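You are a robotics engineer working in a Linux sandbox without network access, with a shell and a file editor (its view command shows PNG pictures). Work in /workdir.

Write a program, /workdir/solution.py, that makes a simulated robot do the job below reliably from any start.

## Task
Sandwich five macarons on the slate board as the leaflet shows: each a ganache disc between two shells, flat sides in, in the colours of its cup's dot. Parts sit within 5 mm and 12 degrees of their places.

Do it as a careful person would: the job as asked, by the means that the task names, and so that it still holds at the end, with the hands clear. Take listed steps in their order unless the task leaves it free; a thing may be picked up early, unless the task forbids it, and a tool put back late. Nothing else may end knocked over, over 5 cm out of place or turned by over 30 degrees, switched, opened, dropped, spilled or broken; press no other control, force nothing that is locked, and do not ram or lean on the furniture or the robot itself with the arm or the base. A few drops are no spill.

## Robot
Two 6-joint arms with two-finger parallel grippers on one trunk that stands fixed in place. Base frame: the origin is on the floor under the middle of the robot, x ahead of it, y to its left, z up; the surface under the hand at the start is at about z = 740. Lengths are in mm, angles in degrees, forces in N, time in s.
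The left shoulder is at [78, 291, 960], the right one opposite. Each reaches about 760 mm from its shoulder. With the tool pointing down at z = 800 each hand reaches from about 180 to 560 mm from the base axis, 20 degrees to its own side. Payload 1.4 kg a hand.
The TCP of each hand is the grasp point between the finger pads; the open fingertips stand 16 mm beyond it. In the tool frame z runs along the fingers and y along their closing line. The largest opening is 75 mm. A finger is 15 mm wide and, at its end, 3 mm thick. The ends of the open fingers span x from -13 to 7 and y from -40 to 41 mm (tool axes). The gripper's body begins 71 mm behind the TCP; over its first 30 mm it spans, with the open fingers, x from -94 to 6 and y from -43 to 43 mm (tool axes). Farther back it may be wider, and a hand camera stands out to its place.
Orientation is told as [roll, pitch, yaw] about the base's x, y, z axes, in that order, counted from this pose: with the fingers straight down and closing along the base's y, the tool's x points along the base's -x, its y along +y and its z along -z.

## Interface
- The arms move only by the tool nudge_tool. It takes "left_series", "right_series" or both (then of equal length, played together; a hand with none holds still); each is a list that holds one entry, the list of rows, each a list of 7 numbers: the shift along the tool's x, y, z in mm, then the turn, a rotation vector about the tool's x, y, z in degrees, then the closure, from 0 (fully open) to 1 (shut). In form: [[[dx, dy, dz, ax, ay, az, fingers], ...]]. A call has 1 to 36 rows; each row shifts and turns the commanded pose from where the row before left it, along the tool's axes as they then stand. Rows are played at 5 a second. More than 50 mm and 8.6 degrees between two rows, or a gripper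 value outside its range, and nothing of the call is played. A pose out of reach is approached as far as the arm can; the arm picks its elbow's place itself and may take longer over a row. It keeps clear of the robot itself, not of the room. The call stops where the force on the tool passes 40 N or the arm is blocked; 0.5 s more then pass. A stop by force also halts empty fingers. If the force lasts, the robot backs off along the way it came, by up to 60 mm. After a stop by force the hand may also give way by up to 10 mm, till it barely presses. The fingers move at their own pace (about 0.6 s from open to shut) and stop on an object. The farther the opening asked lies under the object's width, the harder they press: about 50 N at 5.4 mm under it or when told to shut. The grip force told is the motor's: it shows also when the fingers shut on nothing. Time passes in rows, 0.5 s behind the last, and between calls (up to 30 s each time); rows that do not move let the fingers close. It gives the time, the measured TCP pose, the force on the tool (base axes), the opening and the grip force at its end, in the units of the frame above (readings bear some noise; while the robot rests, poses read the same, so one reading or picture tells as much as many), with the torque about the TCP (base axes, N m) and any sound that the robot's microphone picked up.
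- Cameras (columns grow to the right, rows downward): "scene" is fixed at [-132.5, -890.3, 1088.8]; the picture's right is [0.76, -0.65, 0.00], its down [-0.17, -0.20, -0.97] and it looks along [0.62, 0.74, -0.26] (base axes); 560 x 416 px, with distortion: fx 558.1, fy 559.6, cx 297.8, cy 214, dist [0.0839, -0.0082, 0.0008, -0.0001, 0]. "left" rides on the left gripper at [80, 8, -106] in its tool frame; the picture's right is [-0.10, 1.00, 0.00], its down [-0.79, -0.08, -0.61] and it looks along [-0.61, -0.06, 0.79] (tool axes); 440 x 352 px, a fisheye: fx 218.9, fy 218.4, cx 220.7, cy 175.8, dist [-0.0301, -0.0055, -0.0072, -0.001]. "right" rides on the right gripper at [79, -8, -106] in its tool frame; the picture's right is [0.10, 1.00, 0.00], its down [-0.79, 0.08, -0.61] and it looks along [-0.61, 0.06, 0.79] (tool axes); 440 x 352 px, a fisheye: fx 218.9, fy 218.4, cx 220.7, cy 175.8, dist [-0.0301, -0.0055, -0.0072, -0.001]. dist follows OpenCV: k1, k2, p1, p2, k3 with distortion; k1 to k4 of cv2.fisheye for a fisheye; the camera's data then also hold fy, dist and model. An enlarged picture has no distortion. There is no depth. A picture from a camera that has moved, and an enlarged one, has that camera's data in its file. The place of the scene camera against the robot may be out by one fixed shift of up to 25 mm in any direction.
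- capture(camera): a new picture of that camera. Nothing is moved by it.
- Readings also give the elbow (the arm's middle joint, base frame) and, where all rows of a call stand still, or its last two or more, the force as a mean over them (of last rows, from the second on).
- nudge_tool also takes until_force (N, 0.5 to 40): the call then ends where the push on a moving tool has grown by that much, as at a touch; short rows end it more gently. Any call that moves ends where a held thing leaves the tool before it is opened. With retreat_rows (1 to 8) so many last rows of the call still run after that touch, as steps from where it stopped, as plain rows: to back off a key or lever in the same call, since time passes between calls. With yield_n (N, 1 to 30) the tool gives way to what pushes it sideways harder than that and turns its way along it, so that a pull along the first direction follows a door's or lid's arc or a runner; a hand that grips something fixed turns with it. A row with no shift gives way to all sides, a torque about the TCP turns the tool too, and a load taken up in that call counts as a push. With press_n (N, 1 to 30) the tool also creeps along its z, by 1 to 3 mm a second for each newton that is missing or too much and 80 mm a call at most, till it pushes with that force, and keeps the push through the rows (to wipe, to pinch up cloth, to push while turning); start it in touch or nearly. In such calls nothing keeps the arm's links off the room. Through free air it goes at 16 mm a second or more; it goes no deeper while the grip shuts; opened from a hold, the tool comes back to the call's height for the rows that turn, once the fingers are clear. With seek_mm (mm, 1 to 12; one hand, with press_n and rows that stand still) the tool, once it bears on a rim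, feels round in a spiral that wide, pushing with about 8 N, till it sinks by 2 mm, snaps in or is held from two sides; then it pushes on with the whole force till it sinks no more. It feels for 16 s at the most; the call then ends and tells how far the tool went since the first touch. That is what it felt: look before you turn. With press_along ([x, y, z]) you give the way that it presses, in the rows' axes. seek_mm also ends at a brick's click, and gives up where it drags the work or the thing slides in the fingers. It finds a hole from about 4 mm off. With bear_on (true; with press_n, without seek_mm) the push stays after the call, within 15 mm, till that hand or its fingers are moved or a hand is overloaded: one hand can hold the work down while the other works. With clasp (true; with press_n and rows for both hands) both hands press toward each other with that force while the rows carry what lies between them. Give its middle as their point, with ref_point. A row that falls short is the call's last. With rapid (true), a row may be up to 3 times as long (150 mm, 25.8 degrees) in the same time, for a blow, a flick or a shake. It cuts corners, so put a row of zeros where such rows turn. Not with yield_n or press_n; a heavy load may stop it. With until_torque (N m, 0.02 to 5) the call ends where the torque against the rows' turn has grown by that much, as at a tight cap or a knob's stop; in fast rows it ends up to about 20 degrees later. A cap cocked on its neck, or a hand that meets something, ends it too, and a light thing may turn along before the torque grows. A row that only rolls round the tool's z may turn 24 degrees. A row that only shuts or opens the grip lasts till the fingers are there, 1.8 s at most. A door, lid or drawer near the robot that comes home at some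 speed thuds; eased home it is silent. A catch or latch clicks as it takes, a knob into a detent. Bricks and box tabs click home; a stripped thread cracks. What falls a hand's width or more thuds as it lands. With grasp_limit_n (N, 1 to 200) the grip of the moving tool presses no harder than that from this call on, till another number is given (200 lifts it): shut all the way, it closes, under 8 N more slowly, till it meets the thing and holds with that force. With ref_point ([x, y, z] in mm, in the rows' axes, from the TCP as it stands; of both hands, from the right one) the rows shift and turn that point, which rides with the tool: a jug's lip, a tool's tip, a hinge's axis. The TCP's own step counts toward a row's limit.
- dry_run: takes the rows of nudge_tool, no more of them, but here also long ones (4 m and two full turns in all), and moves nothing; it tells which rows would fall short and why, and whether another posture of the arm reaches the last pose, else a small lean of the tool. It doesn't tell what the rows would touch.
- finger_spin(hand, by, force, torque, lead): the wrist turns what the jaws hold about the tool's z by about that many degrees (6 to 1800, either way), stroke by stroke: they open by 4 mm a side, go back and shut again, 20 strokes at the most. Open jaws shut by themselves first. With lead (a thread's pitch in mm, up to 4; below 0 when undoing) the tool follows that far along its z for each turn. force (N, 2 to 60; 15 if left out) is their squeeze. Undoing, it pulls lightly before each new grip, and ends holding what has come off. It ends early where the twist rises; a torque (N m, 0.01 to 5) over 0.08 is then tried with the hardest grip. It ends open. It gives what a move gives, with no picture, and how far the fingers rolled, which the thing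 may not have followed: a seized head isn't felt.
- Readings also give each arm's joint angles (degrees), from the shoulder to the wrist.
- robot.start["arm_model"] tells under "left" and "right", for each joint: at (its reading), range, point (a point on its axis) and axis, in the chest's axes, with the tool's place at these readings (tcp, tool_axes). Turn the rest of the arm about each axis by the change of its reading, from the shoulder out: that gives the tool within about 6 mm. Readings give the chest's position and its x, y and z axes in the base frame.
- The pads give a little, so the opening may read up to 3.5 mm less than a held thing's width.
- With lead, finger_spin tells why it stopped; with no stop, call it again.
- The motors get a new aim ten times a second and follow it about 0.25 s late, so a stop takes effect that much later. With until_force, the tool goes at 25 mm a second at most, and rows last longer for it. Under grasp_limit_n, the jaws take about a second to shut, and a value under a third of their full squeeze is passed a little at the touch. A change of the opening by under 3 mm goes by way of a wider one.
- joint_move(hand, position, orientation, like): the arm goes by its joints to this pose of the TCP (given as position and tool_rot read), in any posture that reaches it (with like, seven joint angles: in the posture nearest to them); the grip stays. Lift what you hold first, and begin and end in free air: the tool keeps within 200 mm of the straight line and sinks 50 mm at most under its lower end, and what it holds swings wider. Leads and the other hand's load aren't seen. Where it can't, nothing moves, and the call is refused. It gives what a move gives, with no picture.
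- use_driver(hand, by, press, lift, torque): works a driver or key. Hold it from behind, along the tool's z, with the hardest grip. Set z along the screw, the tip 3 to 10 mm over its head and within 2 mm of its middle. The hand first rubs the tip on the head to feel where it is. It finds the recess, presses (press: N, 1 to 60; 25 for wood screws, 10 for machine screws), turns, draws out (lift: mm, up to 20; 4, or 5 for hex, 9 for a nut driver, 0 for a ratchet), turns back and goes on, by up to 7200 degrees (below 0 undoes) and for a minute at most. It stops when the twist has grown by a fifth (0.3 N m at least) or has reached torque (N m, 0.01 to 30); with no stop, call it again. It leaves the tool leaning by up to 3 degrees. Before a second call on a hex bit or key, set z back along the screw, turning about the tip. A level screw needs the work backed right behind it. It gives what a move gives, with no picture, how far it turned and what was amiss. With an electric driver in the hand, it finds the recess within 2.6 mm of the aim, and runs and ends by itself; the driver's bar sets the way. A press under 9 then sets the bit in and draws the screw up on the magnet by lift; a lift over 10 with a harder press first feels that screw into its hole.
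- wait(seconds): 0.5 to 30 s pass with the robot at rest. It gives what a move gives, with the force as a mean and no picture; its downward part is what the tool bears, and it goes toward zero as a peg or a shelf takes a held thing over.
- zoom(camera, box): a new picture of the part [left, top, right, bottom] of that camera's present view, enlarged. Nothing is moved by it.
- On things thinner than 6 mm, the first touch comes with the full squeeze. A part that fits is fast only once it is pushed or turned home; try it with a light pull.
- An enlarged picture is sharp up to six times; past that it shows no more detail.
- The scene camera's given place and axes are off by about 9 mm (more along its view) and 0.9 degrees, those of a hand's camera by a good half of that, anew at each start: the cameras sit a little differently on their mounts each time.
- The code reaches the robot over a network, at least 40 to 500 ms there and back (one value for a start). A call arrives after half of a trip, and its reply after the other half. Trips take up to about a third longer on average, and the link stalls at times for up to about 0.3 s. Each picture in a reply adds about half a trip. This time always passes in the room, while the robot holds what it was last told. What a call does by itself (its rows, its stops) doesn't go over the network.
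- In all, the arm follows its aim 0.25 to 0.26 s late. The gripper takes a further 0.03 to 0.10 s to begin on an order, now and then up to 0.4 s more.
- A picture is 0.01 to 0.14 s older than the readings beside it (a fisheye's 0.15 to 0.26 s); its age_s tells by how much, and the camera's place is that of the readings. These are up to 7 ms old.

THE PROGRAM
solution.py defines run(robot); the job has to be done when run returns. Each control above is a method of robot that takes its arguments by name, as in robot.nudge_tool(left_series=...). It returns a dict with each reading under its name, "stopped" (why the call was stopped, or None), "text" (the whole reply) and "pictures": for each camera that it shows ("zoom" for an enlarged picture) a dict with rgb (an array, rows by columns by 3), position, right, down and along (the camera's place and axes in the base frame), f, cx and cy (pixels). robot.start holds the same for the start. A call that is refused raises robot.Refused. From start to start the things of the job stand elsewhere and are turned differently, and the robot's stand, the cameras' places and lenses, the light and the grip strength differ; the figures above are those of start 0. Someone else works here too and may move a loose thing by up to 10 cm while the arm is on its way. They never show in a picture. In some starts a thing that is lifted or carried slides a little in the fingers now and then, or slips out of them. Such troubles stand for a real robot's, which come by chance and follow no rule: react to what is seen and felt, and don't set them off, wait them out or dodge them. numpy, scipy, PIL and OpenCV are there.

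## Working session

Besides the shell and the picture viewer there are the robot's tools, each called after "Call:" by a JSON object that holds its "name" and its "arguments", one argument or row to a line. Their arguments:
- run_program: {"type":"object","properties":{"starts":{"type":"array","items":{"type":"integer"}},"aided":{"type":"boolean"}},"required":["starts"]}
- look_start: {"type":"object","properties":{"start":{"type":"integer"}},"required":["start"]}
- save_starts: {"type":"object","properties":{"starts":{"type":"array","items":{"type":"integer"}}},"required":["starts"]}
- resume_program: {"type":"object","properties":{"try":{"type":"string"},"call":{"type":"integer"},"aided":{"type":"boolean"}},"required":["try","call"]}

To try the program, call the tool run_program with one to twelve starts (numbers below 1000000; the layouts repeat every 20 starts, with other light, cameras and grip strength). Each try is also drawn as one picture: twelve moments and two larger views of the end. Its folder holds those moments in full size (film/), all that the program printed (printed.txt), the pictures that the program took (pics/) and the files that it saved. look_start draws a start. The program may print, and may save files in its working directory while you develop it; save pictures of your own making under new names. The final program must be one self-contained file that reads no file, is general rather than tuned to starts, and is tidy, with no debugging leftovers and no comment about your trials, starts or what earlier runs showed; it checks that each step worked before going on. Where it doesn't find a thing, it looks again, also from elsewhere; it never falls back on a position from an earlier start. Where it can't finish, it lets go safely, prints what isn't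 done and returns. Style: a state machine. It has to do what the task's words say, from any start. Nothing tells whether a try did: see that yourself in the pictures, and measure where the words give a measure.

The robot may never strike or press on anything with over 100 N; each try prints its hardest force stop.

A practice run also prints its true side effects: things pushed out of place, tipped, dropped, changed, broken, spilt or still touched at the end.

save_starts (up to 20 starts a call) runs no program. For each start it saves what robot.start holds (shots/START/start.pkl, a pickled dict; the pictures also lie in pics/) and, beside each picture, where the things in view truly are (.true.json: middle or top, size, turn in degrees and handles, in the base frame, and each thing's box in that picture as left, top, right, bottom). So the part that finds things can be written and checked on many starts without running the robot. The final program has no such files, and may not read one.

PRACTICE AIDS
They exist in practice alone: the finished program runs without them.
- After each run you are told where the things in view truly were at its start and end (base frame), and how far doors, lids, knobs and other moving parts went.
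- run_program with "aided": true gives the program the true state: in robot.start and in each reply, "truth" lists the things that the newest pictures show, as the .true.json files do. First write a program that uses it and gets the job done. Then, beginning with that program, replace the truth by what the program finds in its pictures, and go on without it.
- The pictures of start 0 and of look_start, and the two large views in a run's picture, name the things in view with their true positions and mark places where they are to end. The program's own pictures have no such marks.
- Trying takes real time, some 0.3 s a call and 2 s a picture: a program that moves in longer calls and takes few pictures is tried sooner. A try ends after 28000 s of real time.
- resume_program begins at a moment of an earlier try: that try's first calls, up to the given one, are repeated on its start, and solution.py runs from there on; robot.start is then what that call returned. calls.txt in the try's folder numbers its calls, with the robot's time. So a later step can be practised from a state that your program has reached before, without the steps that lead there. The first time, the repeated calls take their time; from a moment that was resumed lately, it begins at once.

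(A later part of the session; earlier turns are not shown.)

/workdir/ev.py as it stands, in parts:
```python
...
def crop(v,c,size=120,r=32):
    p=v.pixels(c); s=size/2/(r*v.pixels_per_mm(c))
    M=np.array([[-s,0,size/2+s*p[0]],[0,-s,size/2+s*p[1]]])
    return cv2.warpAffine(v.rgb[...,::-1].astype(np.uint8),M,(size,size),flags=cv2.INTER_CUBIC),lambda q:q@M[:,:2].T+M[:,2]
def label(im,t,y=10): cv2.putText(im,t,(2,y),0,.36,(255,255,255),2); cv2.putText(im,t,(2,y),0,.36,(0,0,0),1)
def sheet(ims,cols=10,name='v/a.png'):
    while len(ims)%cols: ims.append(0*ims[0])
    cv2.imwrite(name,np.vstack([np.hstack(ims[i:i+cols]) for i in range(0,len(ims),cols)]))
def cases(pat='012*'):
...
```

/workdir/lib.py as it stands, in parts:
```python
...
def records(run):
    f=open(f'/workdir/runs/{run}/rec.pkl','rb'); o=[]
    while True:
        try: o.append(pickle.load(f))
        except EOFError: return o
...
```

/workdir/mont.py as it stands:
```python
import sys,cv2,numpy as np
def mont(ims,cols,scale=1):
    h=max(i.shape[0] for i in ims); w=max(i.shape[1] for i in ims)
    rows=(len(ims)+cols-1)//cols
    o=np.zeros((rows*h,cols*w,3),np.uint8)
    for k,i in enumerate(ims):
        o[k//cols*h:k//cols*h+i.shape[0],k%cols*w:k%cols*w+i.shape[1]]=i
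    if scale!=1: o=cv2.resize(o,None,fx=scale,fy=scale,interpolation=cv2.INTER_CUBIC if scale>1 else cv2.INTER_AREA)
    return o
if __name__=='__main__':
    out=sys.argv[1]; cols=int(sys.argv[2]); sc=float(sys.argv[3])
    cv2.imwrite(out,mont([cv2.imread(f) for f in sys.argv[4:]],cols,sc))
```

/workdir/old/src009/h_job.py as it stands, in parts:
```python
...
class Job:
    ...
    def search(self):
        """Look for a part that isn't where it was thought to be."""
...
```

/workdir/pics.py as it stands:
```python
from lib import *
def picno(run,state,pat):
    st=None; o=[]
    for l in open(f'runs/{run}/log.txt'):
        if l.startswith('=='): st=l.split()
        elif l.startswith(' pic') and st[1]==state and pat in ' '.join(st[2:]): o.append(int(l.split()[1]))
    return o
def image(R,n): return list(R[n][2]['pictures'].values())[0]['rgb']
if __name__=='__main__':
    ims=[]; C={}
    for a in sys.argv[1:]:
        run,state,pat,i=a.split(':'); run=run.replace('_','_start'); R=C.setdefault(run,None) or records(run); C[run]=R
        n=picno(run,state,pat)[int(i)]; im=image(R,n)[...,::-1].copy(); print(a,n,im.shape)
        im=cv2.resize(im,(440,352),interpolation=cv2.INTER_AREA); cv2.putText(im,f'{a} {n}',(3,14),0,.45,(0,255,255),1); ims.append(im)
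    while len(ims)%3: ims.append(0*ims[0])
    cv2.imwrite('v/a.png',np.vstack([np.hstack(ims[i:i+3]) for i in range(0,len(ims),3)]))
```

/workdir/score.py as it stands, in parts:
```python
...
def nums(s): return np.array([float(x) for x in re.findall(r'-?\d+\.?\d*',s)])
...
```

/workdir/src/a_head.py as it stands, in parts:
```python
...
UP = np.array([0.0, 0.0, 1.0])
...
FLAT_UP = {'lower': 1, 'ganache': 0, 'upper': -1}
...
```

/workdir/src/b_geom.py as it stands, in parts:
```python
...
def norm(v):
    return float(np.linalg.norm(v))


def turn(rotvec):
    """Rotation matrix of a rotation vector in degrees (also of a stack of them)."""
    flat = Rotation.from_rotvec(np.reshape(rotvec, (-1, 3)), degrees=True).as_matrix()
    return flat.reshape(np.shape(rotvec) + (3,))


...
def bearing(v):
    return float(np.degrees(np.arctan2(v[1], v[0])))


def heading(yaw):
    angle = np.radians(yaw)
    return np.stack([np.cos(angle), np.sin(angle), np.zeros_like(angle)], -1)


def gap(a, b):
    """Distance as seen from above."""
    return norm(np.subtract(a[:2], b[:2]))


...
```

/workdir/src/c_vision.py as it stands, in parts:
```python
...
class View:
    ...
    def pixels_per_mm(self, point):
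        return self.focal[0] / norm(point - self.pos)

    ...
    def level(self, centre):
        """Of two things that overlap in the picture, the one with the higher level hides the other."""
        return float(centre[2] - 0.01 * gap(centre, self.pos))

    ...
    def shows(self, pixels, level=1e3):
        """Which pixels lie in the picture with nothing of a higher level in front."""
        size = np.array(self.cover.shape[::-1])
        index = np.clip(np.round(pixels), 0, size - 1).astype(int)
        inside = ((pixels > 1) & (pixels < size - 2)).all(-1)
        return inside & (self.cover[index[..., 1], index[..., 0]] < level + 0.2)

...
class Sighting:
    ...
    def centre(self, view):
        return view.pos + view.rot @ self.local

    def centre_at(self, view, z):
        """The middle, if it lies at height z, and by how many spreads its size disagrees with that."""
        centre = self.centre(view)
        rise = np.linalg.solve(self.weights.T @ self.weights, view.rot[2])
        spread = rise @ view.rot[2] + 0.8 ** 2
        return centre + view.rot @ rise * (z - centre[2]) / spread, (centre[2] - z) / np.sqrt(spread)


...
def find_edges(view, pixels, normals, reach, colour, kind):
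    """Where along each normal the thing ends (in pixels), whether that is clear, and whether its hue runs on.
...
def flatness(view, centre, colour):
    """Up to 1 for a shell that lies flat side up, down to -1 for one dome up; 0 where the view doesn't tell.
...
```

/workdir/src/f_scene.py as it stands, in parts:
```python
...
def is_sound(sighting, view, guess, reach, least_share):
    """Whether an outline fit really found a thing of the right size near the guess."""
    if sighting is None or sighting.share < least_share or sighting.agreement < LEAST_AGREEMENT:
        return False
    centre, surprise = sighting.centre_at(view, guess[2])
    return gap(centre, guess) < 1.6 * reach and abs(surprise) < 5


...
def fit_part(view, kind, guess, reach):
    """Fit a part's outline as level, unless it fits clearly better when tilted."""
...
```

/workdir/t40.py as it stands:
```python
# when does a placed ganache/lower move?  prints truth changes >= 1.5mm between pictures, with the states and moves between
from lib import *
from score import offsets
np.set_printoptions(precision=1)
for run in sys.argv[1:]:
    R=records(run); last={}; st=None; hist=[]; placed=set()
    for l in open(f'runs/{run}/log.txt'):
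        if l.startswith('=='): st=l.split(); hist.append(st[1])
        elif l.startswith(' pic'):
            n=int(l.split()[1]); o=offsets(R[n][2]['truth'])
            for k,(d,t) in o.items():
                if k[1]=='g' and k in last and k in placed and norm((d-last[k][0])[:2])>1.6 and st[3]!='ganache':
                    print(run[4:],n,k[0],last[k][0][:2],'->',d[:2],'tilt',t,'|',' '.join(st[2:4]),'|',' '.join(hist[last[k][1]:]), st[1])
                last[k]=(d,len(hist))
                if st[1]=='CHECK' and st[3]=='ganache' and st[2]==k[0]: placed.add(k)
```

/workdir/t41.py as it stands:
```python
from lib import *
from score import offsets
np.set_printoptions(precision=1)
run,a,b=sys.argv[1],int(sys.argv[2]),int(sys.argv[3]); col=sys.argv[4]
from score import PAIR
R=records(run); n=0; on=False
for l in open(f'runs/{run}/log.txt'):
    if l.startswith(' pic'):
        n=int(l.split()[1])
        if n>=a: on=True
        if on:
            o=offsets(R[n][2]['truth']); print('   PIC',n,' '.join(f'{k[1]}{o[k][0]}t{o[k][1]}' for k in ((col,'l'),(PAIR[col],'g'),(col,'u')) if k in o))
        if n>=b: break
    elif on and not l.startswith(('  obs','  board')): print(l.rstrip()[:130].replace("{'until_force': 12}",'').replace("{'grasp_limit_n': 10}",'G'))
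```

```bash
cd /workdir; python3 score.py $(ls runs | grep '^016_') | cut -c1-260; python3 t40.py $(ls runs | grep '^016_'); for r in runs/016_*; do echo ${r:9} $(grep -oE "== (SEEK_PART|SEEK_BOARD|TURN_BACK|SURVEY)" $r/log.txt | sort | uniq -c | tr -d '=\n'); done
```

```text
start10  l0.8>0.4 g2.2>2.2 u2.4>2.4 | l0.9>0.1 g1.4>1.4 u0.1>0.1 | l1.2>0.5 g2.7>3.3 u0.5>0.5 | l0.9>0.8 g0.3>0.3 u0.3>0.3 | l2.3>0.5 g0.7>0.7 u0.5>0.5
start11  l1.0>0.3 g1.6>1.6 u1.6>1.6 | l - > -  g2.5>2.5 u - >2.4 | l1.5>0.3 g2.2>2.2 u2.2>2.2 | l2.3>1.0 g2.3>2.3 u1.6>1.6 | l0.9>0.9 g1.8>1.8 u2.7>2.7
start14  l1.6>0.9 g3.3>6.6 u3.3>3.3 | l1.8>1.8 g0.7>0.9 u1.8>1.8 | l0.5>0.5 g0.9>0.9 u0.5>0.5 | l0.3>0.9 g2.0>2.0 u0.8>0.8 | l2.6>0.4 g0.4>0.4 u1.1>1.1
start16  l0.8>0.9 g4.9>2.0 u1.3>1.3 | l0.7>0.7 g0.7>0.7 u0.7>0.7 | l0.6>0.4 g1.9>0.6 u0.6>0.6 | l2.1>0.8 g0.9>1.8 u1.1>1.1 | l0.4>1.1 g1.1>1.1 u0.4>0.4
start18  l1.0>0.8 g0.7>0.7 u0.8>0.8 | l1.2>0.4 g2.5>3.2 u1.2>1.2 | l0.8>0.7 g2.6>2.6 u0.7>0.7 | l1.2>0.5 g1.4>1.4 u0.5>0.5 | l1.5>0.8 g1.6>1.6 u1.6>1.6
start19  l0.7>0.4 g1.2>2.2 u0.7>0.7 | l1.2>0.3 g1.2>1.2 u1.3>1.3 | l1.3>0.3 g2.0>1.9 u1.3>1.3 | l2.7>1.1 g1.9>1.9 u2.1>2.1 | l1.0>1.0 g1.5>1.5 u1.0>1.0
start20  l2.3>0.6 g0.6>0.9 u0.9>0.9 | l0.3>0.3 g0.8>0.8 u1.7>1.7 | l1.1>0.1 g2.1>2.1 u2.1>2.1 | l0.6>0.6 g1.4>1.4 u1.4>1.4 | l1.1>0.9 g0.9>0.9 u0.9>0.9
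start28  l0.8>0.3 g0.3>1.7 u1.7>1.7 | l0.8>0.3 g0.8>1.1 u1.1>1.1 | l3.7>0.9 g1.4>1.4 u0.5>0.5 | l2.4>1.0 g1.2>2.6 u3.0>0.7 | l2.4>0.9 g1.8>1.8 u2.4>2.4
start33  l0.7>0.8 g1.7>1.7 u1.6>1.6 | l0.6>0.6 g0.6>0.6 u2.6>2.6 | l3.4>0.9 g1.4>0.6 u1.5>1.5 | l2.9>0.2 g2.1>2.1 u1.5>1.5 | l1.4>0.4 g0.6>0.6 u1.0>1.0
start4   l1.5>2.4 g1.4>1.4 u0.7>0.7 | l1.4>1.4 g1.4>1.4 u1.2>1.2 | l1.7>1.5 g1.5>1.5 u0.8>0.8 | l1.3>0.5 g1.9>1.9 u3.7>0.6 | l0.6>0.6 g0.8>0.8 u0.8>0.8
start5   l1.5>0.8 g0.8>0.8 u0.3>0.3 | l0.7>0.7 g2.4>1.3 u0.8>0.8 | l0.6>0.6 g1.9>1.9 u2.6>0.9 | l0.8>0.7 g0.7>0.7 u1.0>1.0 | l0.8>0.3 g1.4>1.4 u0.3>0.3
start7   l1.2>0.4 g1.2>1.6 u1.7>1.7 | l1.4>0.3 g1.4>1.4 u3.3>3.3 | l1.4>2.2 g0.4>1.0 u1.4>1.4 | l1.6>0.7 g0.7>0.7 u0.7>0.7 | l1.1>1.1 g0.8>0.8 u1.1>1.1
start14 463 chocolate [-2.1 -3.2] -> [-4.1 -5.2] tilt 3 | green upper | RELEASE CHECK CHECK
start10 1 SURVEY
start11 1 SEEK_PART 1 SURVEY
start14 2 SURVEY
start16 1 SURVEY 1 TURN_BACK
start18 1 SEEK_PART 1 SURVEY
start19 1 SEEK_PART 1 SURVEY
start20 1 SURVEY
start28 1 SURVEY
start33 1 SEEK_PART 1 SURVEY
start4 1 SURVEY
start5 1 SEEK_PART 1 SURVEY
start7 1 SURVEY
```

```bash
cd /workdir; grep -n "find yellow" runs/016_start11/log.txt; awk '/^==/{s=$0} s~/yellow lower/' runs/016_start11/log.txt | grep -v -E "^ move|board" | cut -c1-150 | head -70
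```

```text
61:  find yellow lower shell [285.  241.3   0. ] 1.20 0.07
71:  find yellow upper shell [289.6 167.8   0. ] 0.69 0.07
160:  find yellow lower shell [285.8 250.5   0. ] 2.03 -0.24
== APPROACH yellow lower shell
   to [286.1 259.3 805. ] -56 15 miss [ 1.2 -0.   1.1]
 pic 62 zoom left
  obs ['yell 0.1', 'purl 1.0', 'blul 0.9', 'greu -1.0', 'yelu 0.1', 'puru -0.5', 'bluu 0.0'] 7 drift [-0.1 -0.2 -0.3] z [-3.1 -1.  -0.8  0.1  2.8  1.1
   to [282.9 257.2 758.6] -56 15 miss [-1.4 -0.7  0.4]
 pic 64 zoom left
  obs ['yell 0.1', 'blul 0.9'] 2 drift [ 0.2  0.3 -0.2] z [-3.  -0.4]
== GRASP yellow lower shell
   to [283.  256.4 752.3] -56 15 miss [-1.5  0.2 -0.8]
   to [283.  256.4 749.3] -56 15 miss [-0.  -0.4 -0.3]
== CARRY yellow lower shell
   to [283.9 255.6 805. ] -56 15 miss [0.1 0.1 1.1]
== SEEK_PART yellow lower shell
   to [284.  255.7 855. ] -11 10 miss [-0.3 -0.1 -0.1]
 pic 70 capture left
  obs ['purl 1.0', 'brol 1.0', 'blul 0.9', 'greu -1.0', 'yelu 0.1', 'puru -0.5', 'brou -1.0', 'bluu 0.0'] 12 drift [-0.1 -0.2  0.3] z [-1.6 -2.2 -1.3 
  find yellow lower shell [285.8 250.5   0. ] 2.03 -0.24
== CHOOSE yellow lower shell
  plan yellow lower shell left 15.0 None 1.2318740607059768
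== APPROACH yellow lower shell
   to [283.7 253.8 805. ] -57 15 miss [-0.6  0.  -2.1]
 pic 72 zoom left
  obs ['yell -0.2', 'blul 1.0', 'greu -1.0', 'yelu 0.1', 'puru -0.5', 'bluu 0.0'] 6 drift [-0.2  0.7 -0.3] z [-3.  -0.7 -0.7  0.3  0.9  0.9]
   to [283.5 256.7 758.6] -57 15 miss [-1.6 -0.1 -0.2]
 pic 74 zoom left
  obs ['yell -0.2', 'blul 1.0', 'yelu 0.1'] 3 drift [-0.3 -0.2 -0.1] z [-2.9  0.1 -0.2]
== GRASP yellow lower shell
   to [283.6 256.7 752.3] -57 15 miss [0.5 0.2 0.3]
   to [283.6 256.7 749.3] -57 15 miss [-0.9 -0.6 -0.1]
   to [283.6 256.7 748.3] -57 15 miss [1.6 0.4 0.1]
== CARRY yellow lower shell
   to [286.2 256.5 805. ] -57 15 miss [-0.9  0.1  0.9]
   to [ 397.3 -126.2  805. ] -52 15 miss [ 0.1  0.  -0.2]
== AIM yellow lower shell
 pic 81 zoom left
  obs ['mang -0.2'] 7 drift [0.3 0.8 0.2] z [ 2.6 -0.8 -0.7 -1.  -0.6 -1.2 -0. ]
  held [-2.2 -0.   0.5] miss [-2.5  0.9 -1.2] 0.68 0.95 0
== CLOSE_IN yellow lower shell
   to [ 395.5 -125.6  767.6] -52 15 miss [-0.7  1.2 -2.8]
 pic 83 zoom left
  obs [] 7 drift [-0.3  1.2 -0.3] z [-0.1 -0.6 -0.3 -3.8  0.   2.   0.1]
  held [-4.6  0.7 -0.9] miss [-0.3  0.4  0.3] 0.61 0.87 0
== SET_DOWN yellow lower shell
   to [ 395.4 -126.2  761.3] -52 15 miss [-0.1  0.2  0.9]
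   to [ 395.4 -126.2  758.3] -52 15 miss [-0.  -0.6  1.3]
 pic 86 zoom left
  obs [] 7 drift [0.7 0.8 0.6] z [-0.4 -0.6 -0.5 -0.5 -0.3  1.5  0. ]
  held [-4.5  1.  -1.3] miss [-2.5 -0.5  0.5] 0.68 0.97 0
  rests [ 1.8 -2.   4.7] by grip [ 1.8 -1.9  4.7] ('TRUE', (array([ 3.5, -6.4,  4.3]), 5))
   to [ 396.4 -126.9  774.9] -51 15 miss [-0.2  0.6 -4.6]
== CLOSE_IN yellow lower shell
   to [ 394.7 -124.9  766.2] -52 15 miss [-0.2 -0.4  0.7]
 pic 89 zoom left
  obs [] 7 drift [ 0.   1.1 -1.1] z [ 0.1 -0.5  0.7 -0.  -3.2  0.  -0.5]
  held [-6.3  0.5 -1.9] miss [-3.  -0.4  3.1] 0.62 0.95 0
== SET_DOWN yellow lower shell
   to [ 394.5 -124.3  760.1] -52 15 miss [-0.   0.7 -0.4]
   to [ 394.5 -124.3  757.1] -52 15 miss [ 2.2 -2.6  1.5]
   to [ 394.5 -124.3  755.1] -52 15 miss [ 1.6 -2.2  2.1]
 pic 93 zoom left
  obs [] 7 drift [ 0.5 -0.1  0.6] z [-0.4 -0.2 -0.2 -0.4 -0.3  1.1 -0.5]
  held [-7.1  0.3 -1.8] miss [-3.4  0.1  4.5] 0.62 0.92 0
  rests [ 3.2 -4.   3. ] by grip [ 3.  -3.7  3.2] ('TRUE', (array([ 4.5, -7.4,  4.3]), 13))
   to [ 397.  -127.6  773.5] -52 16 miss [-3.4  3.4 -4.4]
== CLOSE_IN yellow lower shell
   to [ 393.7 -123.6  766.7] -52 15 miss [ 0.5 -0.7  1. ]
 pic 96 zoom left
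  obs [] 6 drift [-0.6 -0.7  0.7] z [ 0.3 -0.6 -0.4 -0.5 -0.3 -0.5]
  held [-7.9  0.4 -1. ] miss [ 1.5  0.4 -3.9] 0.52 0.88 0
== SET_DOWN yellow lower shell
```

```bash
cd /workdir; python3 - <<'EOF'
from pics import *
R=records('016_start11'); ims=[]
for n in (62,64,70,81,83):
    im=image(R,n)[...,::-1].copy(); im=cv2.resize(im,(440,440)); cv2.putText(im,str(n),(3,14),0,.45,(0,0,255),1); ims.append(im)
n=picno('016_start11','CHECK','yellow lower')[0]; ims.append(cv2.resize(image(R,n)[...,::-1].copy(),(440,440)))
cv2.imwrite('v/a.png',np.vstack([np.hstack(ims[i:i+3]) for i in range(0,len(ims),3)]))
EOF
awk '/^==/{s=$0} s~/yellow/' runs/016_start11/log.txt | grep -E "^==|check|obs" | cut -c1-100 | sed -n 28,70p; sed -n 60,76p runs/016_start11/log.txt
```

```text
== RELEASE yellow lower shell
== CHECK yellow lower shell
  obs ['yell -1.0'] 9 drift [-2.2 -0.8 -1.5] z [-2.1  1.9 -0.8  0.2  0.7  0.1  1.6 -0.2  1.7]
  check [ 1.3 -2.1 -0.3] -1.0 ('TRUE', (array([ 0.5, -2.4,  3.3]), 10))
== CHOOSE yellow lower shell
== APPROACH yellow upper shell
  obs ['yelu 1.0', 'puru -0.5', 'bluu -1.0'] 3 drift [ 0.3  0.  -0.1] z [1.2 1.7 1.4]
  obs ['yelu 1.0'] 1 drift [-0.3 -0.2 -0.4] z [0.6]
== CHOOSE yellow upper shell
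  find green lower shell [487.8 138.8   0. ] 0.61 1.00
  find yellow lower shell [285.  241.3   0. ] 1.20 0.07
  find purple lower shell [422.4 149.6   0. ] 0.64 1.00
  find brown lower shell [553.8 129.2   0. ] 0.72 1.00
  find blue lower shell [356.1 158.3   0. ] 0.75 0.23
  find chocolate ganache [ 489.9 -536.5    0. ] 0.62 -0.89
  find mango ganache [ 394.4 -468.8    0. ] 1.75 -0.23
  find vanilla ganache [ 424.4 -565.1    0. ] 0.60 0.29
  find caramel ganache [ 549.3 -460.9    0. ] 0.97 -0.51
  find raspberry ganache [ 480.5 -468.4    0. ] 1.01 -1.00
  find green upper shell [495.5 205.1   0. ] 0.51 -1.00
  find yellow upper shell [289.6 167.8   0. ] 0.69 0.07
  find purple upper shell [430.1 214.3   0. ] 0.96 -0.46
  find brown upper shell [561. 196.   0.] 0.93 -1.00
  find blue upper shell [364.  221.9   0. ] 0.89 0.00
leaflet ('0.91 0.24', array([ 518., -148.,    0.]), 0.0)
[('green', 'chocolate'), ('yellow', 'mango'), ('purple', 'vanilla'), ('brown', 'caramel'), ('blue', 'raspberry')] Mark(centre=array([ 412.8, -192.3,    0. ]), yaw=np.float64(-77.86401037235548), anchor=None) [array([ 0. , -0.5,  0.3, -4.1, -0.1,  1.1,  0.1,  0.1,  0.5, -0. , -0. ,  0.3,  0.1, -0.9, -0.1, -0.3,  0. , -1.1,  6.6,  7.6]), array([ 0.6,  0.2,  0.5,  1.4,  2.8, -6. ,  0. ,  0.1,  0.3, 21.1, -4.5,  0.1, -0.1, -0.9, -0.1,  0.2, -0.3, -3. , -4.5,  7.3])]
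```

View /workdir/v/a.png

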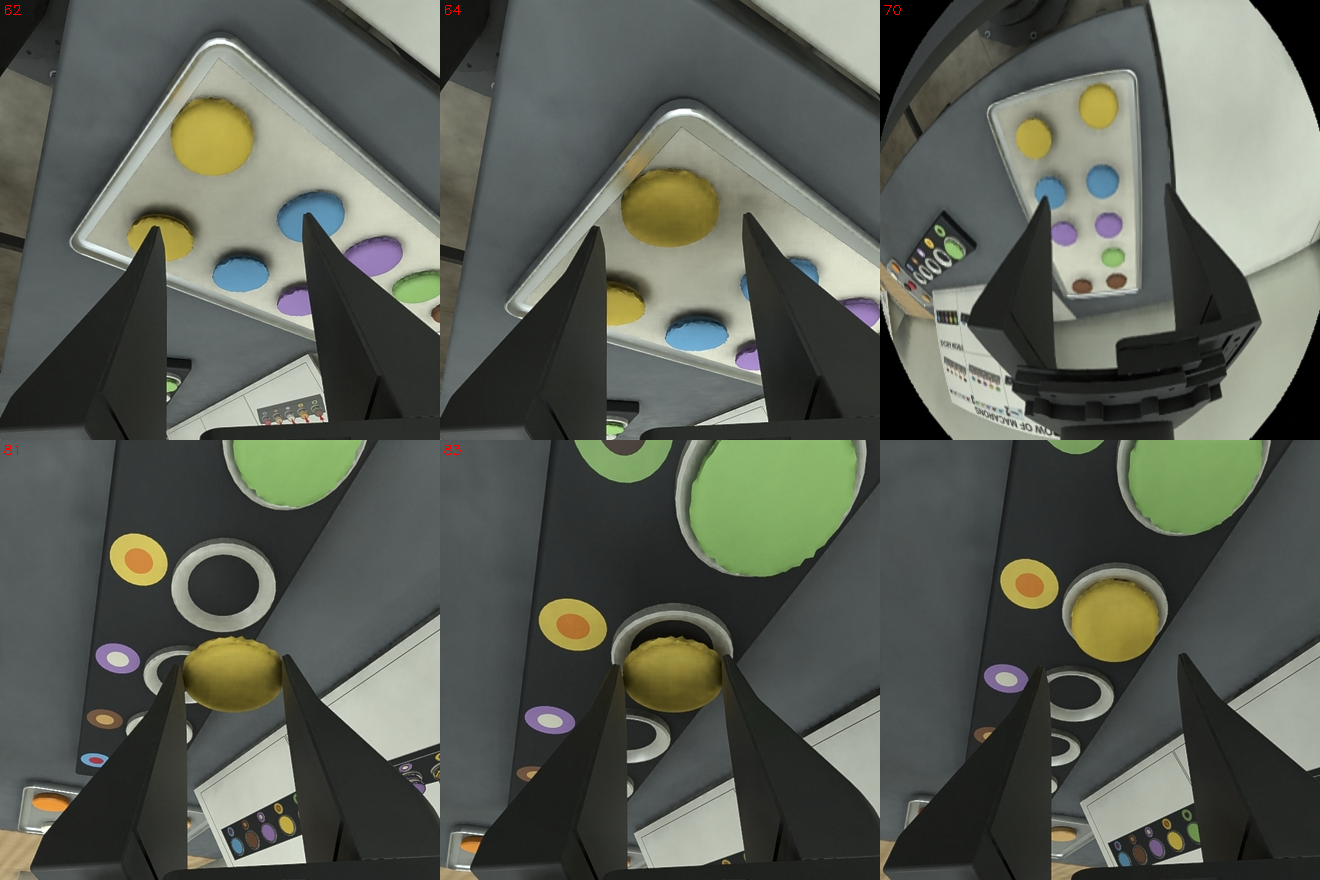

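```bash
cd /workdir; (python3 ds2.py 016_start14 016_start16 016_start18 016_start5 016_start19 > /tmp/d1.txt 2>&1 &) ; python3 ds2.py 016_start11 016_start4 016_start7 016_start10 ; sleep 35; cat /tmp/d1.txt; cat > t46.py <<'EOF'
from ev import *
import lib
def why(view,centre,colour):
    scale, steepness = view.pixels_per_mm(centre), (view.pos - centre)[2] / norm(view.pos - centre)
    angles = np.linspace(-70, 70, 141)
    outward = heading(bearing(centre - view.pos) + angles)
    brink = centre + 4.5 * UP + 20 * outward
    pixels = view.pixels(brink); normals = view.pixels(brink + outward) - pixels
    normals /= np.linalg.norm(normals, axis=1)[:, None]
    shifts, clear, runs_on = find_edges(view, pixels, normals, 2.5 * scale, colour, 'upper')
    return 'clear %.2f runs %.2f shows %.2f steep %.2f scale %.1f'%(clear.mean(),runs_on.mean(),view.shows(pixels + 2 * normals, view.level(centre)).mean(),steepness,scale)
S={}
for o,v,k,n,c,t,w in cases(sys.argv[1]):
    if k=='ganache' or o['target'][0]!=n or gap(c,o['pose'][0])>15: continue
    s=fit_part(v,k,c,5)
    if s is None: continue
    cc=s.centre_at(v,c[2])[0]; f=flatness(v,cc,s.colour)*FLAT_UP[k]
    key=(o['state'],'high' if o['pose'][0][2]>795 else 'low',k)
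    S.setdefault(key,[]).append(f)
    if o['state']=='APPROACH' and f<.2 and len(sys.argv)>2: print(o['run'],o['n'],n,k,'%.2f'%f,why(v,cc,s.colour),s.colour)
for k in sorted(S): f=np.array(S[k]); print(k,len(f),'good>.5: %d  weak: %d  zero: %d  wrong<-.1: %d  <-.5: %d'%((f>.5).sum(),((f<=.5)&(f>=-.1)&(f!=0)).sum(),(f==0).sum(),(f<-.1).sum(),(f<-.5).sum()))
EOF
python3 t46.py 016_start11 v | head -14; python3 t46.py '01[56]*'
```

```text
016_start11 125
016_start4 119
016_start7 119
016_start10 143
('AIM', 'high', 'lower') 5 good>.5: 3  weak: 0  zero: 2  wrong<-.1: 0  <-.5: 0
('AIM', 'high', 'upper') 8 good>.5: 0  weak: 0  zero: 8  wrong<-.1: 0  <-.5: 0
('APPROACH', 'high', 'lower') 5 good>.5: 5  weak: 0  zero: 0  wrong<-.1: 0  <-.5: 0
('APPROACH', 'high', 'upper') 5 good>.5: 5  weak: 0  zero: 0  wrong<-.1: 0  <-.5: 0
('APPROACH', 'low', 'lower') 5 good>.5: 5  weak: 0  zero: 0  wrong<-.1: 0  <-.5: 0
('APPROACH', 'low', 'upper') 5 good>.5: 5  weak: 0  zero: 0  wrong<-.1: 0  <-.5: 0
('CHECK', 'high', 'lower') 5 good>.5: 5  weak: 0  zero: 0  wrong<-.1: 0  <-.5: 0
('CHECK', 'high', 'upper') 12 good>.5: 12  weak: 0  zero: 0  wrong<-.1: 0  <-.5: 0
('CLOSE_IN', 'low', 'lower') 5 good>.5: 3  weak: 0  zero: 2  wrong<-.1: 0  <-.5: 0
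('CLOSE_IN', 'low', 'upper') 10 good>.5: 0  weak: 0  zero: 8  wrong<-.1: 2  <-.5: 1
('SET_DOWN', 'low', 'lower') 5 good>.5: 2  weak: 0  zero: 3  wrong<-.1: 0  <-.5: 0
('SET_DOWN', 'low', 'upper') 10 good>.5: 1  weak: 0  zero: 8  wrong<-.1: 1  <-.5: 1
('AIM', 'high', 'lower') 102 good>.5: 61  weak: 0  zero: 41  wrong<-.1: 0  <-.5: 0
('AIM', 'high', 'upper') 131 good>.5: 1  weak: 0  zero: 130  wrong<-.1: 0  <-.5: 0
('APPROACH', 'high', 'lower') 86 good>.5: 78  weak: 3  zero: 5  wrong<-.1: 0  <-.5: 0
('APPROACH', 'high', 'upper') 87 good>.5: 77  weak: 0  zero: 10  wrong<-.1: 0  <-.5: 0
('APPROACH', 'low', 'lower') 81 good>.5: 63  weak: 0  zero: 18  wrong<-.1: 0  <-.5: 0
('APPROACH', 'low', 'upper') 91 good>.5: 36  weak: 3  zero: 52  wrong<-.1: 0  <-.5: 0
('CHECK', 'high', 'lower') 101 good>.5: 93  weak: 1  zero: 7  wrong<-.1: 0  <-.5: 0
('CHECK', 'high', 'upper') 207 good>.5: 146  weak: 9  zero: 28  wrong<-.1: 24  <-.5: 21
('CHECK', 'low', 'lower') 1 good>.5: 1  weak: 0  zero: 0  wrong<-.1: 0  <-.5: 0
('CLOSE_IN', 'high', 'lower') 1 good>.5: 0  weak: 0  zero: 1  wrong<-.1: 0  <-.5: 0
('CLOSE_IN', 'high', 'upper') 1 good>.5: 0  weak: 0  zero: 1  wrong<-.1: 0  <-.5: 0
('CLOSE_IN', 'low', 'lower') 121 good>.5: 63  weak: 0  zero: 58  wrong<-.1: 0  <-.5: 0
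('CLOSE_IN', 'low', 'upper') 143 good>.5: 1  weak: 1  zero: 139  wrong<-.1: 2  <-.5: 1
('SET_DOWN', 'low', 'lower') 122 good>.5: 41  weak: 0  zero: 81  wrong<-.1: 0  <-.5: 0
('SET_DOWN', 'low', 'upper') 144 good>.5: 3  weak: 0  zero: 140  wrong<-.1: 1  <-.5: 1
```

```bash
cd /workdir; cat /tmp/d1.txt; cat > t47.py <<'EOF'
from ev import *
from t46 import why
EOF
sed -i 's/^S={}$/S={}\nif __name__!="__main__": cases=lambda p:[]; sys.argv.append("")/' t46.py
cat >> t47.py <<'EOF'
from ev import cases
for o,v,k,n,c,t,w in cases('016_start11'):
    if n!='yellow' or o['n']>75: continue
    for kk in('lower','upper'):
        s=fit_part(v,kk,c,5)
        if s: cc=s.centre_at(v,c[2])[0]; print(o['n'],k,kk,cc-c,'z %.1f'%(s.centre(v)[2]-c[2]),'agr %.2f'%s.agreement,'%.2f'%flatness(v,cc,s.colour),why(v,cc,s.colour))
EOF
python3 t47.py
```

```text
016_start14 133
016_start16 122
016_start18 117
016_start5 123
016_start19 125
62 upper lower [-1.91  2.85 -0.29] z -2.2 agr 0.98 0.00 clear 1.00 runs 0.00 shows 0.18 steep 0.83 scale 2.0
62 upper upper [-0.37  0.17  0.16] z 1.2 agr 0.95 -1.00 clear 1.00 runs 0.00 shows 1.00 steep 0.82 scale 1.9
64 upper lower [-1.87  3.04 -0.78] z -2.9 agr 0.96 0.00 clear 1.00 runs 0.00 shows 0.33 steep 0.71 scale 2.4
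64 upper upper [-0.33  0.23  0.3 ] z 1.1 agr 1.00 -1.00 clear 0.91 runs 0.00 shows 1.00 steep 0.70 scale 2.4
```

```bash
cd /workdir; python3 - <<'EOF'
def sub(f,a,b):
    s=open(f).read(); assert s.count(a)==1,(f,a,s.count(a)); open(f,'w').write(s.replace(a,b))
sub('src/c_vision.py',"view.shows(pixels + 2 * normals, view.level(centre))","view.shows(pixels + 2 * normals, view.level(centre + 3 * UP))")
EOF
cat > t48.py <<'EOF'
from ev import *
S={}; ims=[]
for o,v,k,n,c,t,w in cases(sys.argv[1]):
    if k=='ganache' or o['target'][0]!=n or gap(c,o['pose'][0])>15 or o['state'] not in('APPROACH','CHECK','AIM'): continue
    for kk in('lower','upper'):
        s=fit_part(v,kk,c,5)
        key=(o['state'],'high' if o['pose'][0][2]>795 else 'low',k,'right' if kk==k else 'WRONG')
        if s is None or (not is_sound(s,v,c,5,.45) and w!='held'): S.setdefault(key,[]).append((np.nan,np.nan)); continue
        cc=s.centre_at(v,c[2])[0]; f=flatness(v,cc,s.colour)*FLAT_UP[k]
        S.setdefault(key,[]).append((f,s.centre(v)[2]-c[2]))
        if f<-.1:
            im,_=crop(v,c,160); label(im,'%s:%d %s'%(o['run'][9:],o['n'],o['state'])); label(im,'%s as %s %.1f e%d'%(k,kk,f,np.degrees(np.arctan2(v.pos[2]-c[2],gap(v.pos,c)))),155); ims.append(im)
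for k in sorted(S):
    f,z=np.array(S[k]).T; print(' '.join(k).ljust(27),len(f),'nofit %d good %d weak %d zero %d wrong %d'%(np.isnan(f).sum(),(f>.5).sum(),((f<=.5)&(f>=-.1)&(f!=0)).sum(),(f==0).sum(),(f<-.1).sum()),'z %.1f±%.1f'%(np.nanmean(z),np.nanstd(z)))
print(len(ims)); sheet(ims[::len(ims)//32+1],8)
EOF
python3 t48.py '01[56]*'
```

```text
AIM high lower WRONG        108 nofit 0 good 53 weak 0 zero 55 wrong 0 z 1.8±1.0
AIM high lower right        108 nofit 0 good 104 weak 0 zero 4 wrong 0 z -0.6±1.0
AIM high upper WRONG        139 nofit 0 good 62 weak 20 zero 2 wrong 55 z -1.3±1.8
AIM high upper right        139 nofit 0 good 1 weak 0 zero 138 wrong 0 z -0.8±1.0
APPROACH high lower WRONG   92 nofit 0 good 68 weak 4 zero 20 wrong 0 z 2.4±1.4
APPROACH high lower right   92 nofit 0 good 89 weak 3 zero 0 wrong 0 z -0.3±0.7
APPROACH high upper WRONG   94 nofit 0 good 94 weak 0 zero 0 wrong 0 z -2.4±1.0
APPROACH high upper right   94 nofit 0 good 83 weak 0 zero 11 wrong 0 z 0.8±0.8
APPROACH low lower WRONG    87 nofit 0 good 58 weak 0 zero 29 wrong 0 z 2.1±1.1
APPROACH low lower right    87 nofit 0 good 87 weak 0 zero 0 wrong 0 z -0.3±0.8
APPROACH low upper WRONG    98 nofit 0 good 77 weak 21 zero 0 wrong 0 z -3.0±1.4
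APPROACH low upper right    98 nofit 0 good 36 weak 5 zero 57 wrong 0 z 0.1±0.7
CHECK high lower WRONG      107 nofit 5 good 93 weak 3 zero 6 wrong 0 z 3.7±1.3
CHECK high lower right      107 nofit 0 good 105 weak 1 zero 1 wrong 0 z 0.5±1.2
CHECK high upper WRONG      220 nofit 0 good 168 weak 20 zero 2 wrong 30 z -1.4±1.0
CHECK high upper right      220 nofit 0 good 156 weak 10 zero 30 wrong 24 z 1.1±0.9
CHECK low lower WRONG       1 nofit 0 good 1 weak 0 zero 0 wrong 0 z 2.9±0.0
CHECK low lower right       1 nofit 0 good 1 weak 0 zero 0 wrong 0 z 2.8±0.0
109
```

View /workdir/v/a.png

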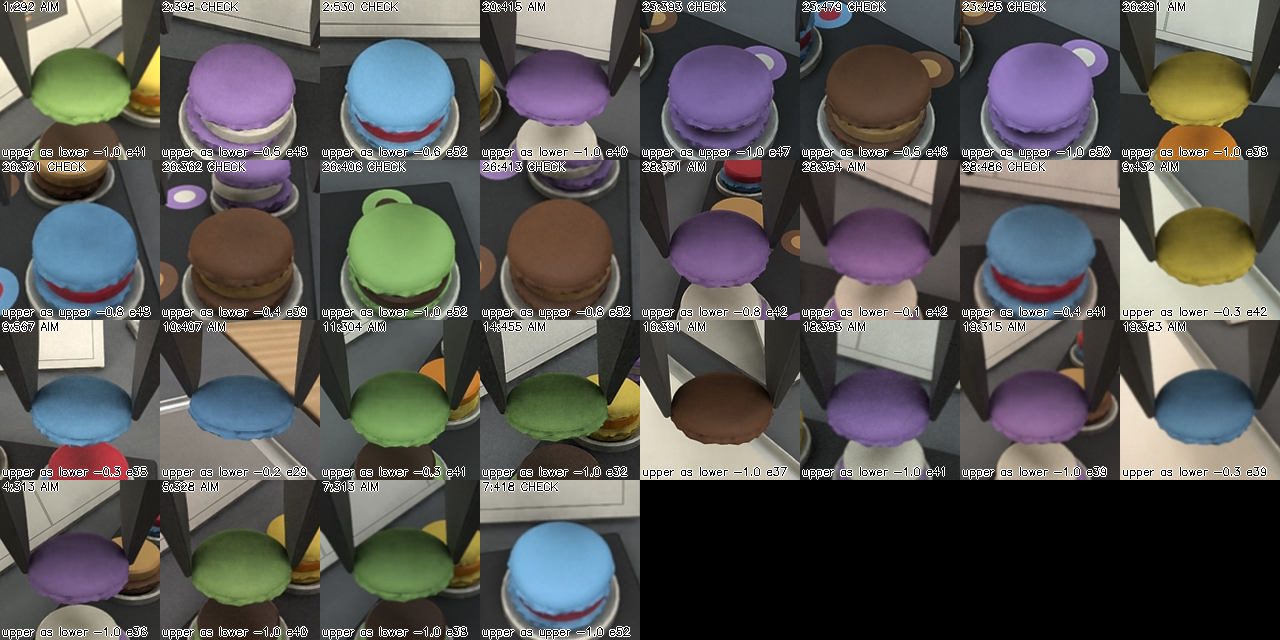

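```bash
cd /workdir; python3 t41.py 016_start14 452 463 green; awk '/^==/{s=$0} s~/chocolate/' runs/016_start14/log.txt | grep -E "rests|check|plan|below" | cut -c1-130;  awk '/^==/{s=$0} s~/green lower/' runs/016_start14/log.txt | grep -E "rests|check|plan" | cut -c1-130; for s in 18 19 33 5; do echo "-- $s"; grep -B4 -A8 "== SEEK_PART" runs/016_start$s/log.txt | grep -E "==|find|move.*w" | cut -c1-100; done; grep -B4 TURN_BACK runs/016_start16/log.txt | cut -c1-120
```

```text
   PIC 455 l[ -2.1  -0.2 759. ]t0 g[ -2.1  -3.2 768. ]t0
  below [-0.6 -2.2  0.1] ('TRUE', (array([-2.1, -3.2, -0.4]), 0))
  held [-1.6 -0.  -4.6] miss [-3.  -0.9  5. ] 0.70 0.89 0
== CLOSE_IN green upper shell
 move l 3 {} t 746.5 F [1.1, -1.0, 1.1] w 38.9 13.2
   to [414.6 -65.5 783.7] -46 25 miss [-0.1 -0.2  2.3]
   PIC 457 l[ -2.1  -0.2 759. ]t0 g[ -2.1  -3.2 768. ]t0
  held [-2.3 -0.4 -3.3] miss [-1.9 -0.5  3.3] 0.68 0.86 0
== SET_DOWN green upper shell
 move l 3  t 748.0 F [-1.5, 0.7, 0.4] w 38.9 13.9
   to [414.5 -64.9 778.2] -46 25 miss [ 0.4  0.3 -1.3]
 move l 2  t 749.1 F [1.9, -1.5, 0.7] w 38.9 13.9
   to [414.5 -64.9 775.2] -46 25 miss [-0.2 -0.1 -0.9]
   PIC 460 l[ -2.1  -0.2 759. ]t1 g[ -2.1  -3.2 768. ]t1 u[ -1.1   0.8 778. ]t1
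  held [-2.7 -0.7 -2.5] miss [-1.5 -0.2  2.1] 0.70 0.89 0
  rests [ 0.6  0.6 -0.3] by grip [ 0.7  0.5 -0.4] ('TRUE', (array([-1.1,  0.8,  0.4]), 1))
== RELEASE green upper shell
 move l 2 G t 750.6 F [1.5, -2.2, -0.1] w 50.8 0.2
 move l 4 {} t 752.0 F [-0.2, 0.2, -1.2] w 50.8 0.2
   to [414.5 -64.6 805. ] -46 25 miss [ 0.2 -0.2  0.4]
== CHECK green upper shell
   PIC 463 l[ -0.1   0.8 760. ]t3 g[ -4.1  -5.2 769. ]t3 u[ -3.1  -1.2 778. ]t3
  below [-0.1 -0.3  0.1] ('TRUE', (array([-1.1, -1.2, -0.7]), 180))
  rests [-0.2  0.  -0.1] by grip [ 0.1  0.3 -0.5] ('TRUE', (array([-1.1, -0.2, -0.4]), 0))
  check [-0.7 -2.7  0.2] -0.7286103364163332 ('TRUE', (array([-1.1, -3.2, -0.4]), 0))
  plan mango ganache right 15.0 None 0.0
  rests [ 2.8 -2.4  0.6] by grip [ 2.9 -2.4  0.5] ('TRUE', (array([-24.1, 132.8,  -9.7]), 179))
  plan green lower shell right 15.0 None 0.0
  rests [-0.4 -0.7  2.9] by grip [-0.4 -0.7  3. ] ('TRUE', (array([-1.1, -1.2,  3.3]), 180))
  check [-0.2 -0.3  0. ] 1.0 ('TRUE', (array([-1.1, -1.2, -0.7]), 180))
  plan brown lower shell left 45.0 [390.7  70.  749. ] 27.973341148160657
-- 18
 move l 19 {} t 204.6 F [-3.8, 2.3, -0.8] w 54.4 0.0  
== SEEK_PART brown lower shell
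 move l 15 {} t 208.7 F [-3.1, 1.8, 0.0] w 75.0 0.0  
  find brown lower shell [503.5 113.3   0. ] 2.15 0.31
== CHOOSE brown lower shell
== APPROACH brown lower shell
-- 19
 move r 35 {} t 517.9 F [-0.5, -0.4, 1.5] w 53.6 0.0  
== SEEK_PART blue upper shell
 move r 35 {} t 525.9 F [-0.1, 0.6, 0.9] w 74.6 0.0  
 move l 15 {} t 529.6 F [-1.3, 0.6, -0.1] w 74.8 0.0  
  find blue upper shell [427.3 229.2   0. ] 2.34 -0.15
-- 33
 move l 5 {} t 83.4 F [1.3, -0.1, -0.8] w 54.0 0.0  
== SEEK_PART green lower shell
 move l 3 {} t 84.6 F [-2.4, 0.5, -0.5] w 75.0 0.1  
  find green lower shell [427.5 241.3   0. ] 1.84 0.24
== CHOOSE green lower shell
-- 5
 move r 11 {} t 419.6 F [-0.7, 1.6, 1.0] w 50.1 0.0  
== SEEK_PART mango ganache
 move r 4 {} t 422.0 F [-1.5, 1.0, -0.7] w 75.0 0.1  
  find mango ganache [ 329.7 -550.9    0. ] 2.39 -0.14
== CHOOSE mango ganache
== APPROACH mango ganache
 pic 328 zoom left
  obs [] 10 drift [ 0.5 -0.2  0.4] z [-0.8  3.5  3.8 -0.8 -0.8 -0.6 -0.4 -0.  -0.2  0.3]
  board 10 of 10 [-0.   0.2  0. ] [0.3 0.8 0.1]
  below None ('TRUE', (array([ 0.3, -1.8,  0.6]), 2))
== TURN_BACK green upper shell
```

```bash
cd /workdir; cat > t49.py <<'EOF'
from lib import *
import re
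from score import nums
np.set_printoptions(precision=1)
kind=sys.argv[1]; A=[]
for run in sys.argv[2:]:
    st=None; rest=None
    for l in open(f'runs/{run}/log.txt'):
        if l.startswith('=='):
            st=l.split()
            if st[1]=='SET_DOWN': steps=[]
            if st[1]=='CHOOSE': rest=None
        elif st[1]=='SET_DOWN' and l.startswith(' move') and 'until' in l: F=nums(l.split('F')[1])[:3]
        elif st[1]=='SET_DOWN' and l.startswith('   to'):
            n=nums(l)
            if n[2]<783 and not (steps and n[2]>steps[-1][2]+5): steps.append(np.r_[n[:3]+n[5:8],F[2]]); yaw=n[3]
        elif l.startswith('  rests') and 'array' in l and st[3]==kind: rest=nums(re.search(r'array\(\[(.*?)\]',l).group(1)); S=np.array(steps)
        elif l.startswith('  check') and 'array' in l and rest is not None and norm(rest)<9:
            t=nums(re.search(r'array\(\[(.*?)\]',l).group(1)); d=(t-rest)@turn(yaw*UP); A.append(np.r_[d[:2],S[-1,3],norm(t[:2]),norm(rest[:2])])
            if norm(d[:2])>1.5: print(run,st[2],'shift',d[:2],'rest',rest,'->',t,'tipz',S[:,2],'F',S[:,3])
A=np.array(A); print(len(A),'shift sd',A[:,:2].std(0),'F',np.percentile(A[:,2],[10,50,90]),'final rms',np.sqrt((A[:,3]**2).mean()),'rest rms',np.sqrt((A[:,4]**2).mean()))
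EOF
python3 t49.py ganache $(ls runs | grep -E '^01[56]_'); python3 t49.py upper $(ls runs | grep -E '^016_');python3 pics.py 016_16:AIM:"green upper":0 016_16:CHECK:chocolate:0 016_16:SET_DOWN:chocolate:0
```

```text
015_start14 raspberry shift [-1.2  2.9] rest [ 1.6 -1.  -0.4] -> [0.6 2.  0.6] tipz [768.9 766.1 765. ] F [0.  0.6 6.5]
015_start26 raspberry shift [1.9 0.7] rest [ 0.4 -1.2 -0.4] -> [0.4 0.8 0.6] tipz [770.2 766.4 765.4 764.7] F [1.2 0.9 2.6 7.8]
015_start26 caramel shift [-1.6  2.5] rest [ 2.2  0.3 -0.4] -> [-0.8  0.3  0.6] tipz [768.9 766.3 765. ] F [0.2 0.9 7.4]
015_start35 vanilla shift [-2.   0.2] rest [ 1.5  1.2 -0.4] -> [-0.5  1.2  0.6] tipz [767.3 766.  765.3] F [1.4 2.6 9.8]
016_start10 chocolate shift [-1.2 -2.9] rest [ 0.3  1.3 -0.4] -> [ 1.3 -1.7 -0.4] tipz [769.2 766.5 765.5 765.1] F [0.6 0.6 0.7 7.6]
016_start14 chocolate shift [-1.6 -2.5] rest [-1.1 -0.2 -0.4] -> [-1.1 -3.2 -0.4] tipz [770.5 765.9 765.6 765.3] F [0.6 0.1 3.4 9.5]
016_start14 caramel shift [-0.2 -2. ] rest [-0.8  0.2 -0.4] -> [-0.8 -1.8 -0.4] tipz [770.2 766.6 765.7 765. ] F [ 0.6 -0.2  2.7  7. ]
016_start16 chocolate shift [-2.3  5.4] rest [ 0.3 -1.8 -0.4] -> [-4.7  1.2  0.6] tipz [769.2 766.1 765.5] F [1.5 0.2 9.4]
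016_start18 raspberry shift [2.7 2.4] rest [-1.5 -1.6 -0.4] -> [1.5 0.4 0.6] tipz [770.1 767.8 766.6] F [1.7 1.  7.8]
016_start5 mango shift [-0.9 -1.8] rest [-1.6  0.2 -0.4] -> [-1.6 -1.8 -0.4] tipz [769.8 765.9 765. ] F [1.1 1.3 5.7]
016_start7 chocolate shift [-0.9 -1.8] rest [-1.   1.4 -0.4] -> [-1.  -0.6 -0.4] tipz [769.1 765.7 765.4] F [0.7 3.5 8. ]
123 shift sd [0.6 0.9] F [ 4.8  7.4 10.5] final rms 1.6039585178019 rest rms 1.5398236621669075
016_start14 green shift [ 0.  -2.8] rest [-1.1  0.8  0.4] -> [-3.1 -1.2  0.4] tipz [776.9 774.3] F [0.4 0.7]
62 shift sd [0.4 0.5] F [-0.   0.9  2.4] final rms 1.5453363763689225 rest rms 1.4759360070051117
016_16:AIM:green upper:0 328 (440, 440, 3)
016_16:CHECK:chocolate:0 179 (440, 440, 3)
016_16:SET_DOWN:chocolate:0 176 (440, 440, 3)
```

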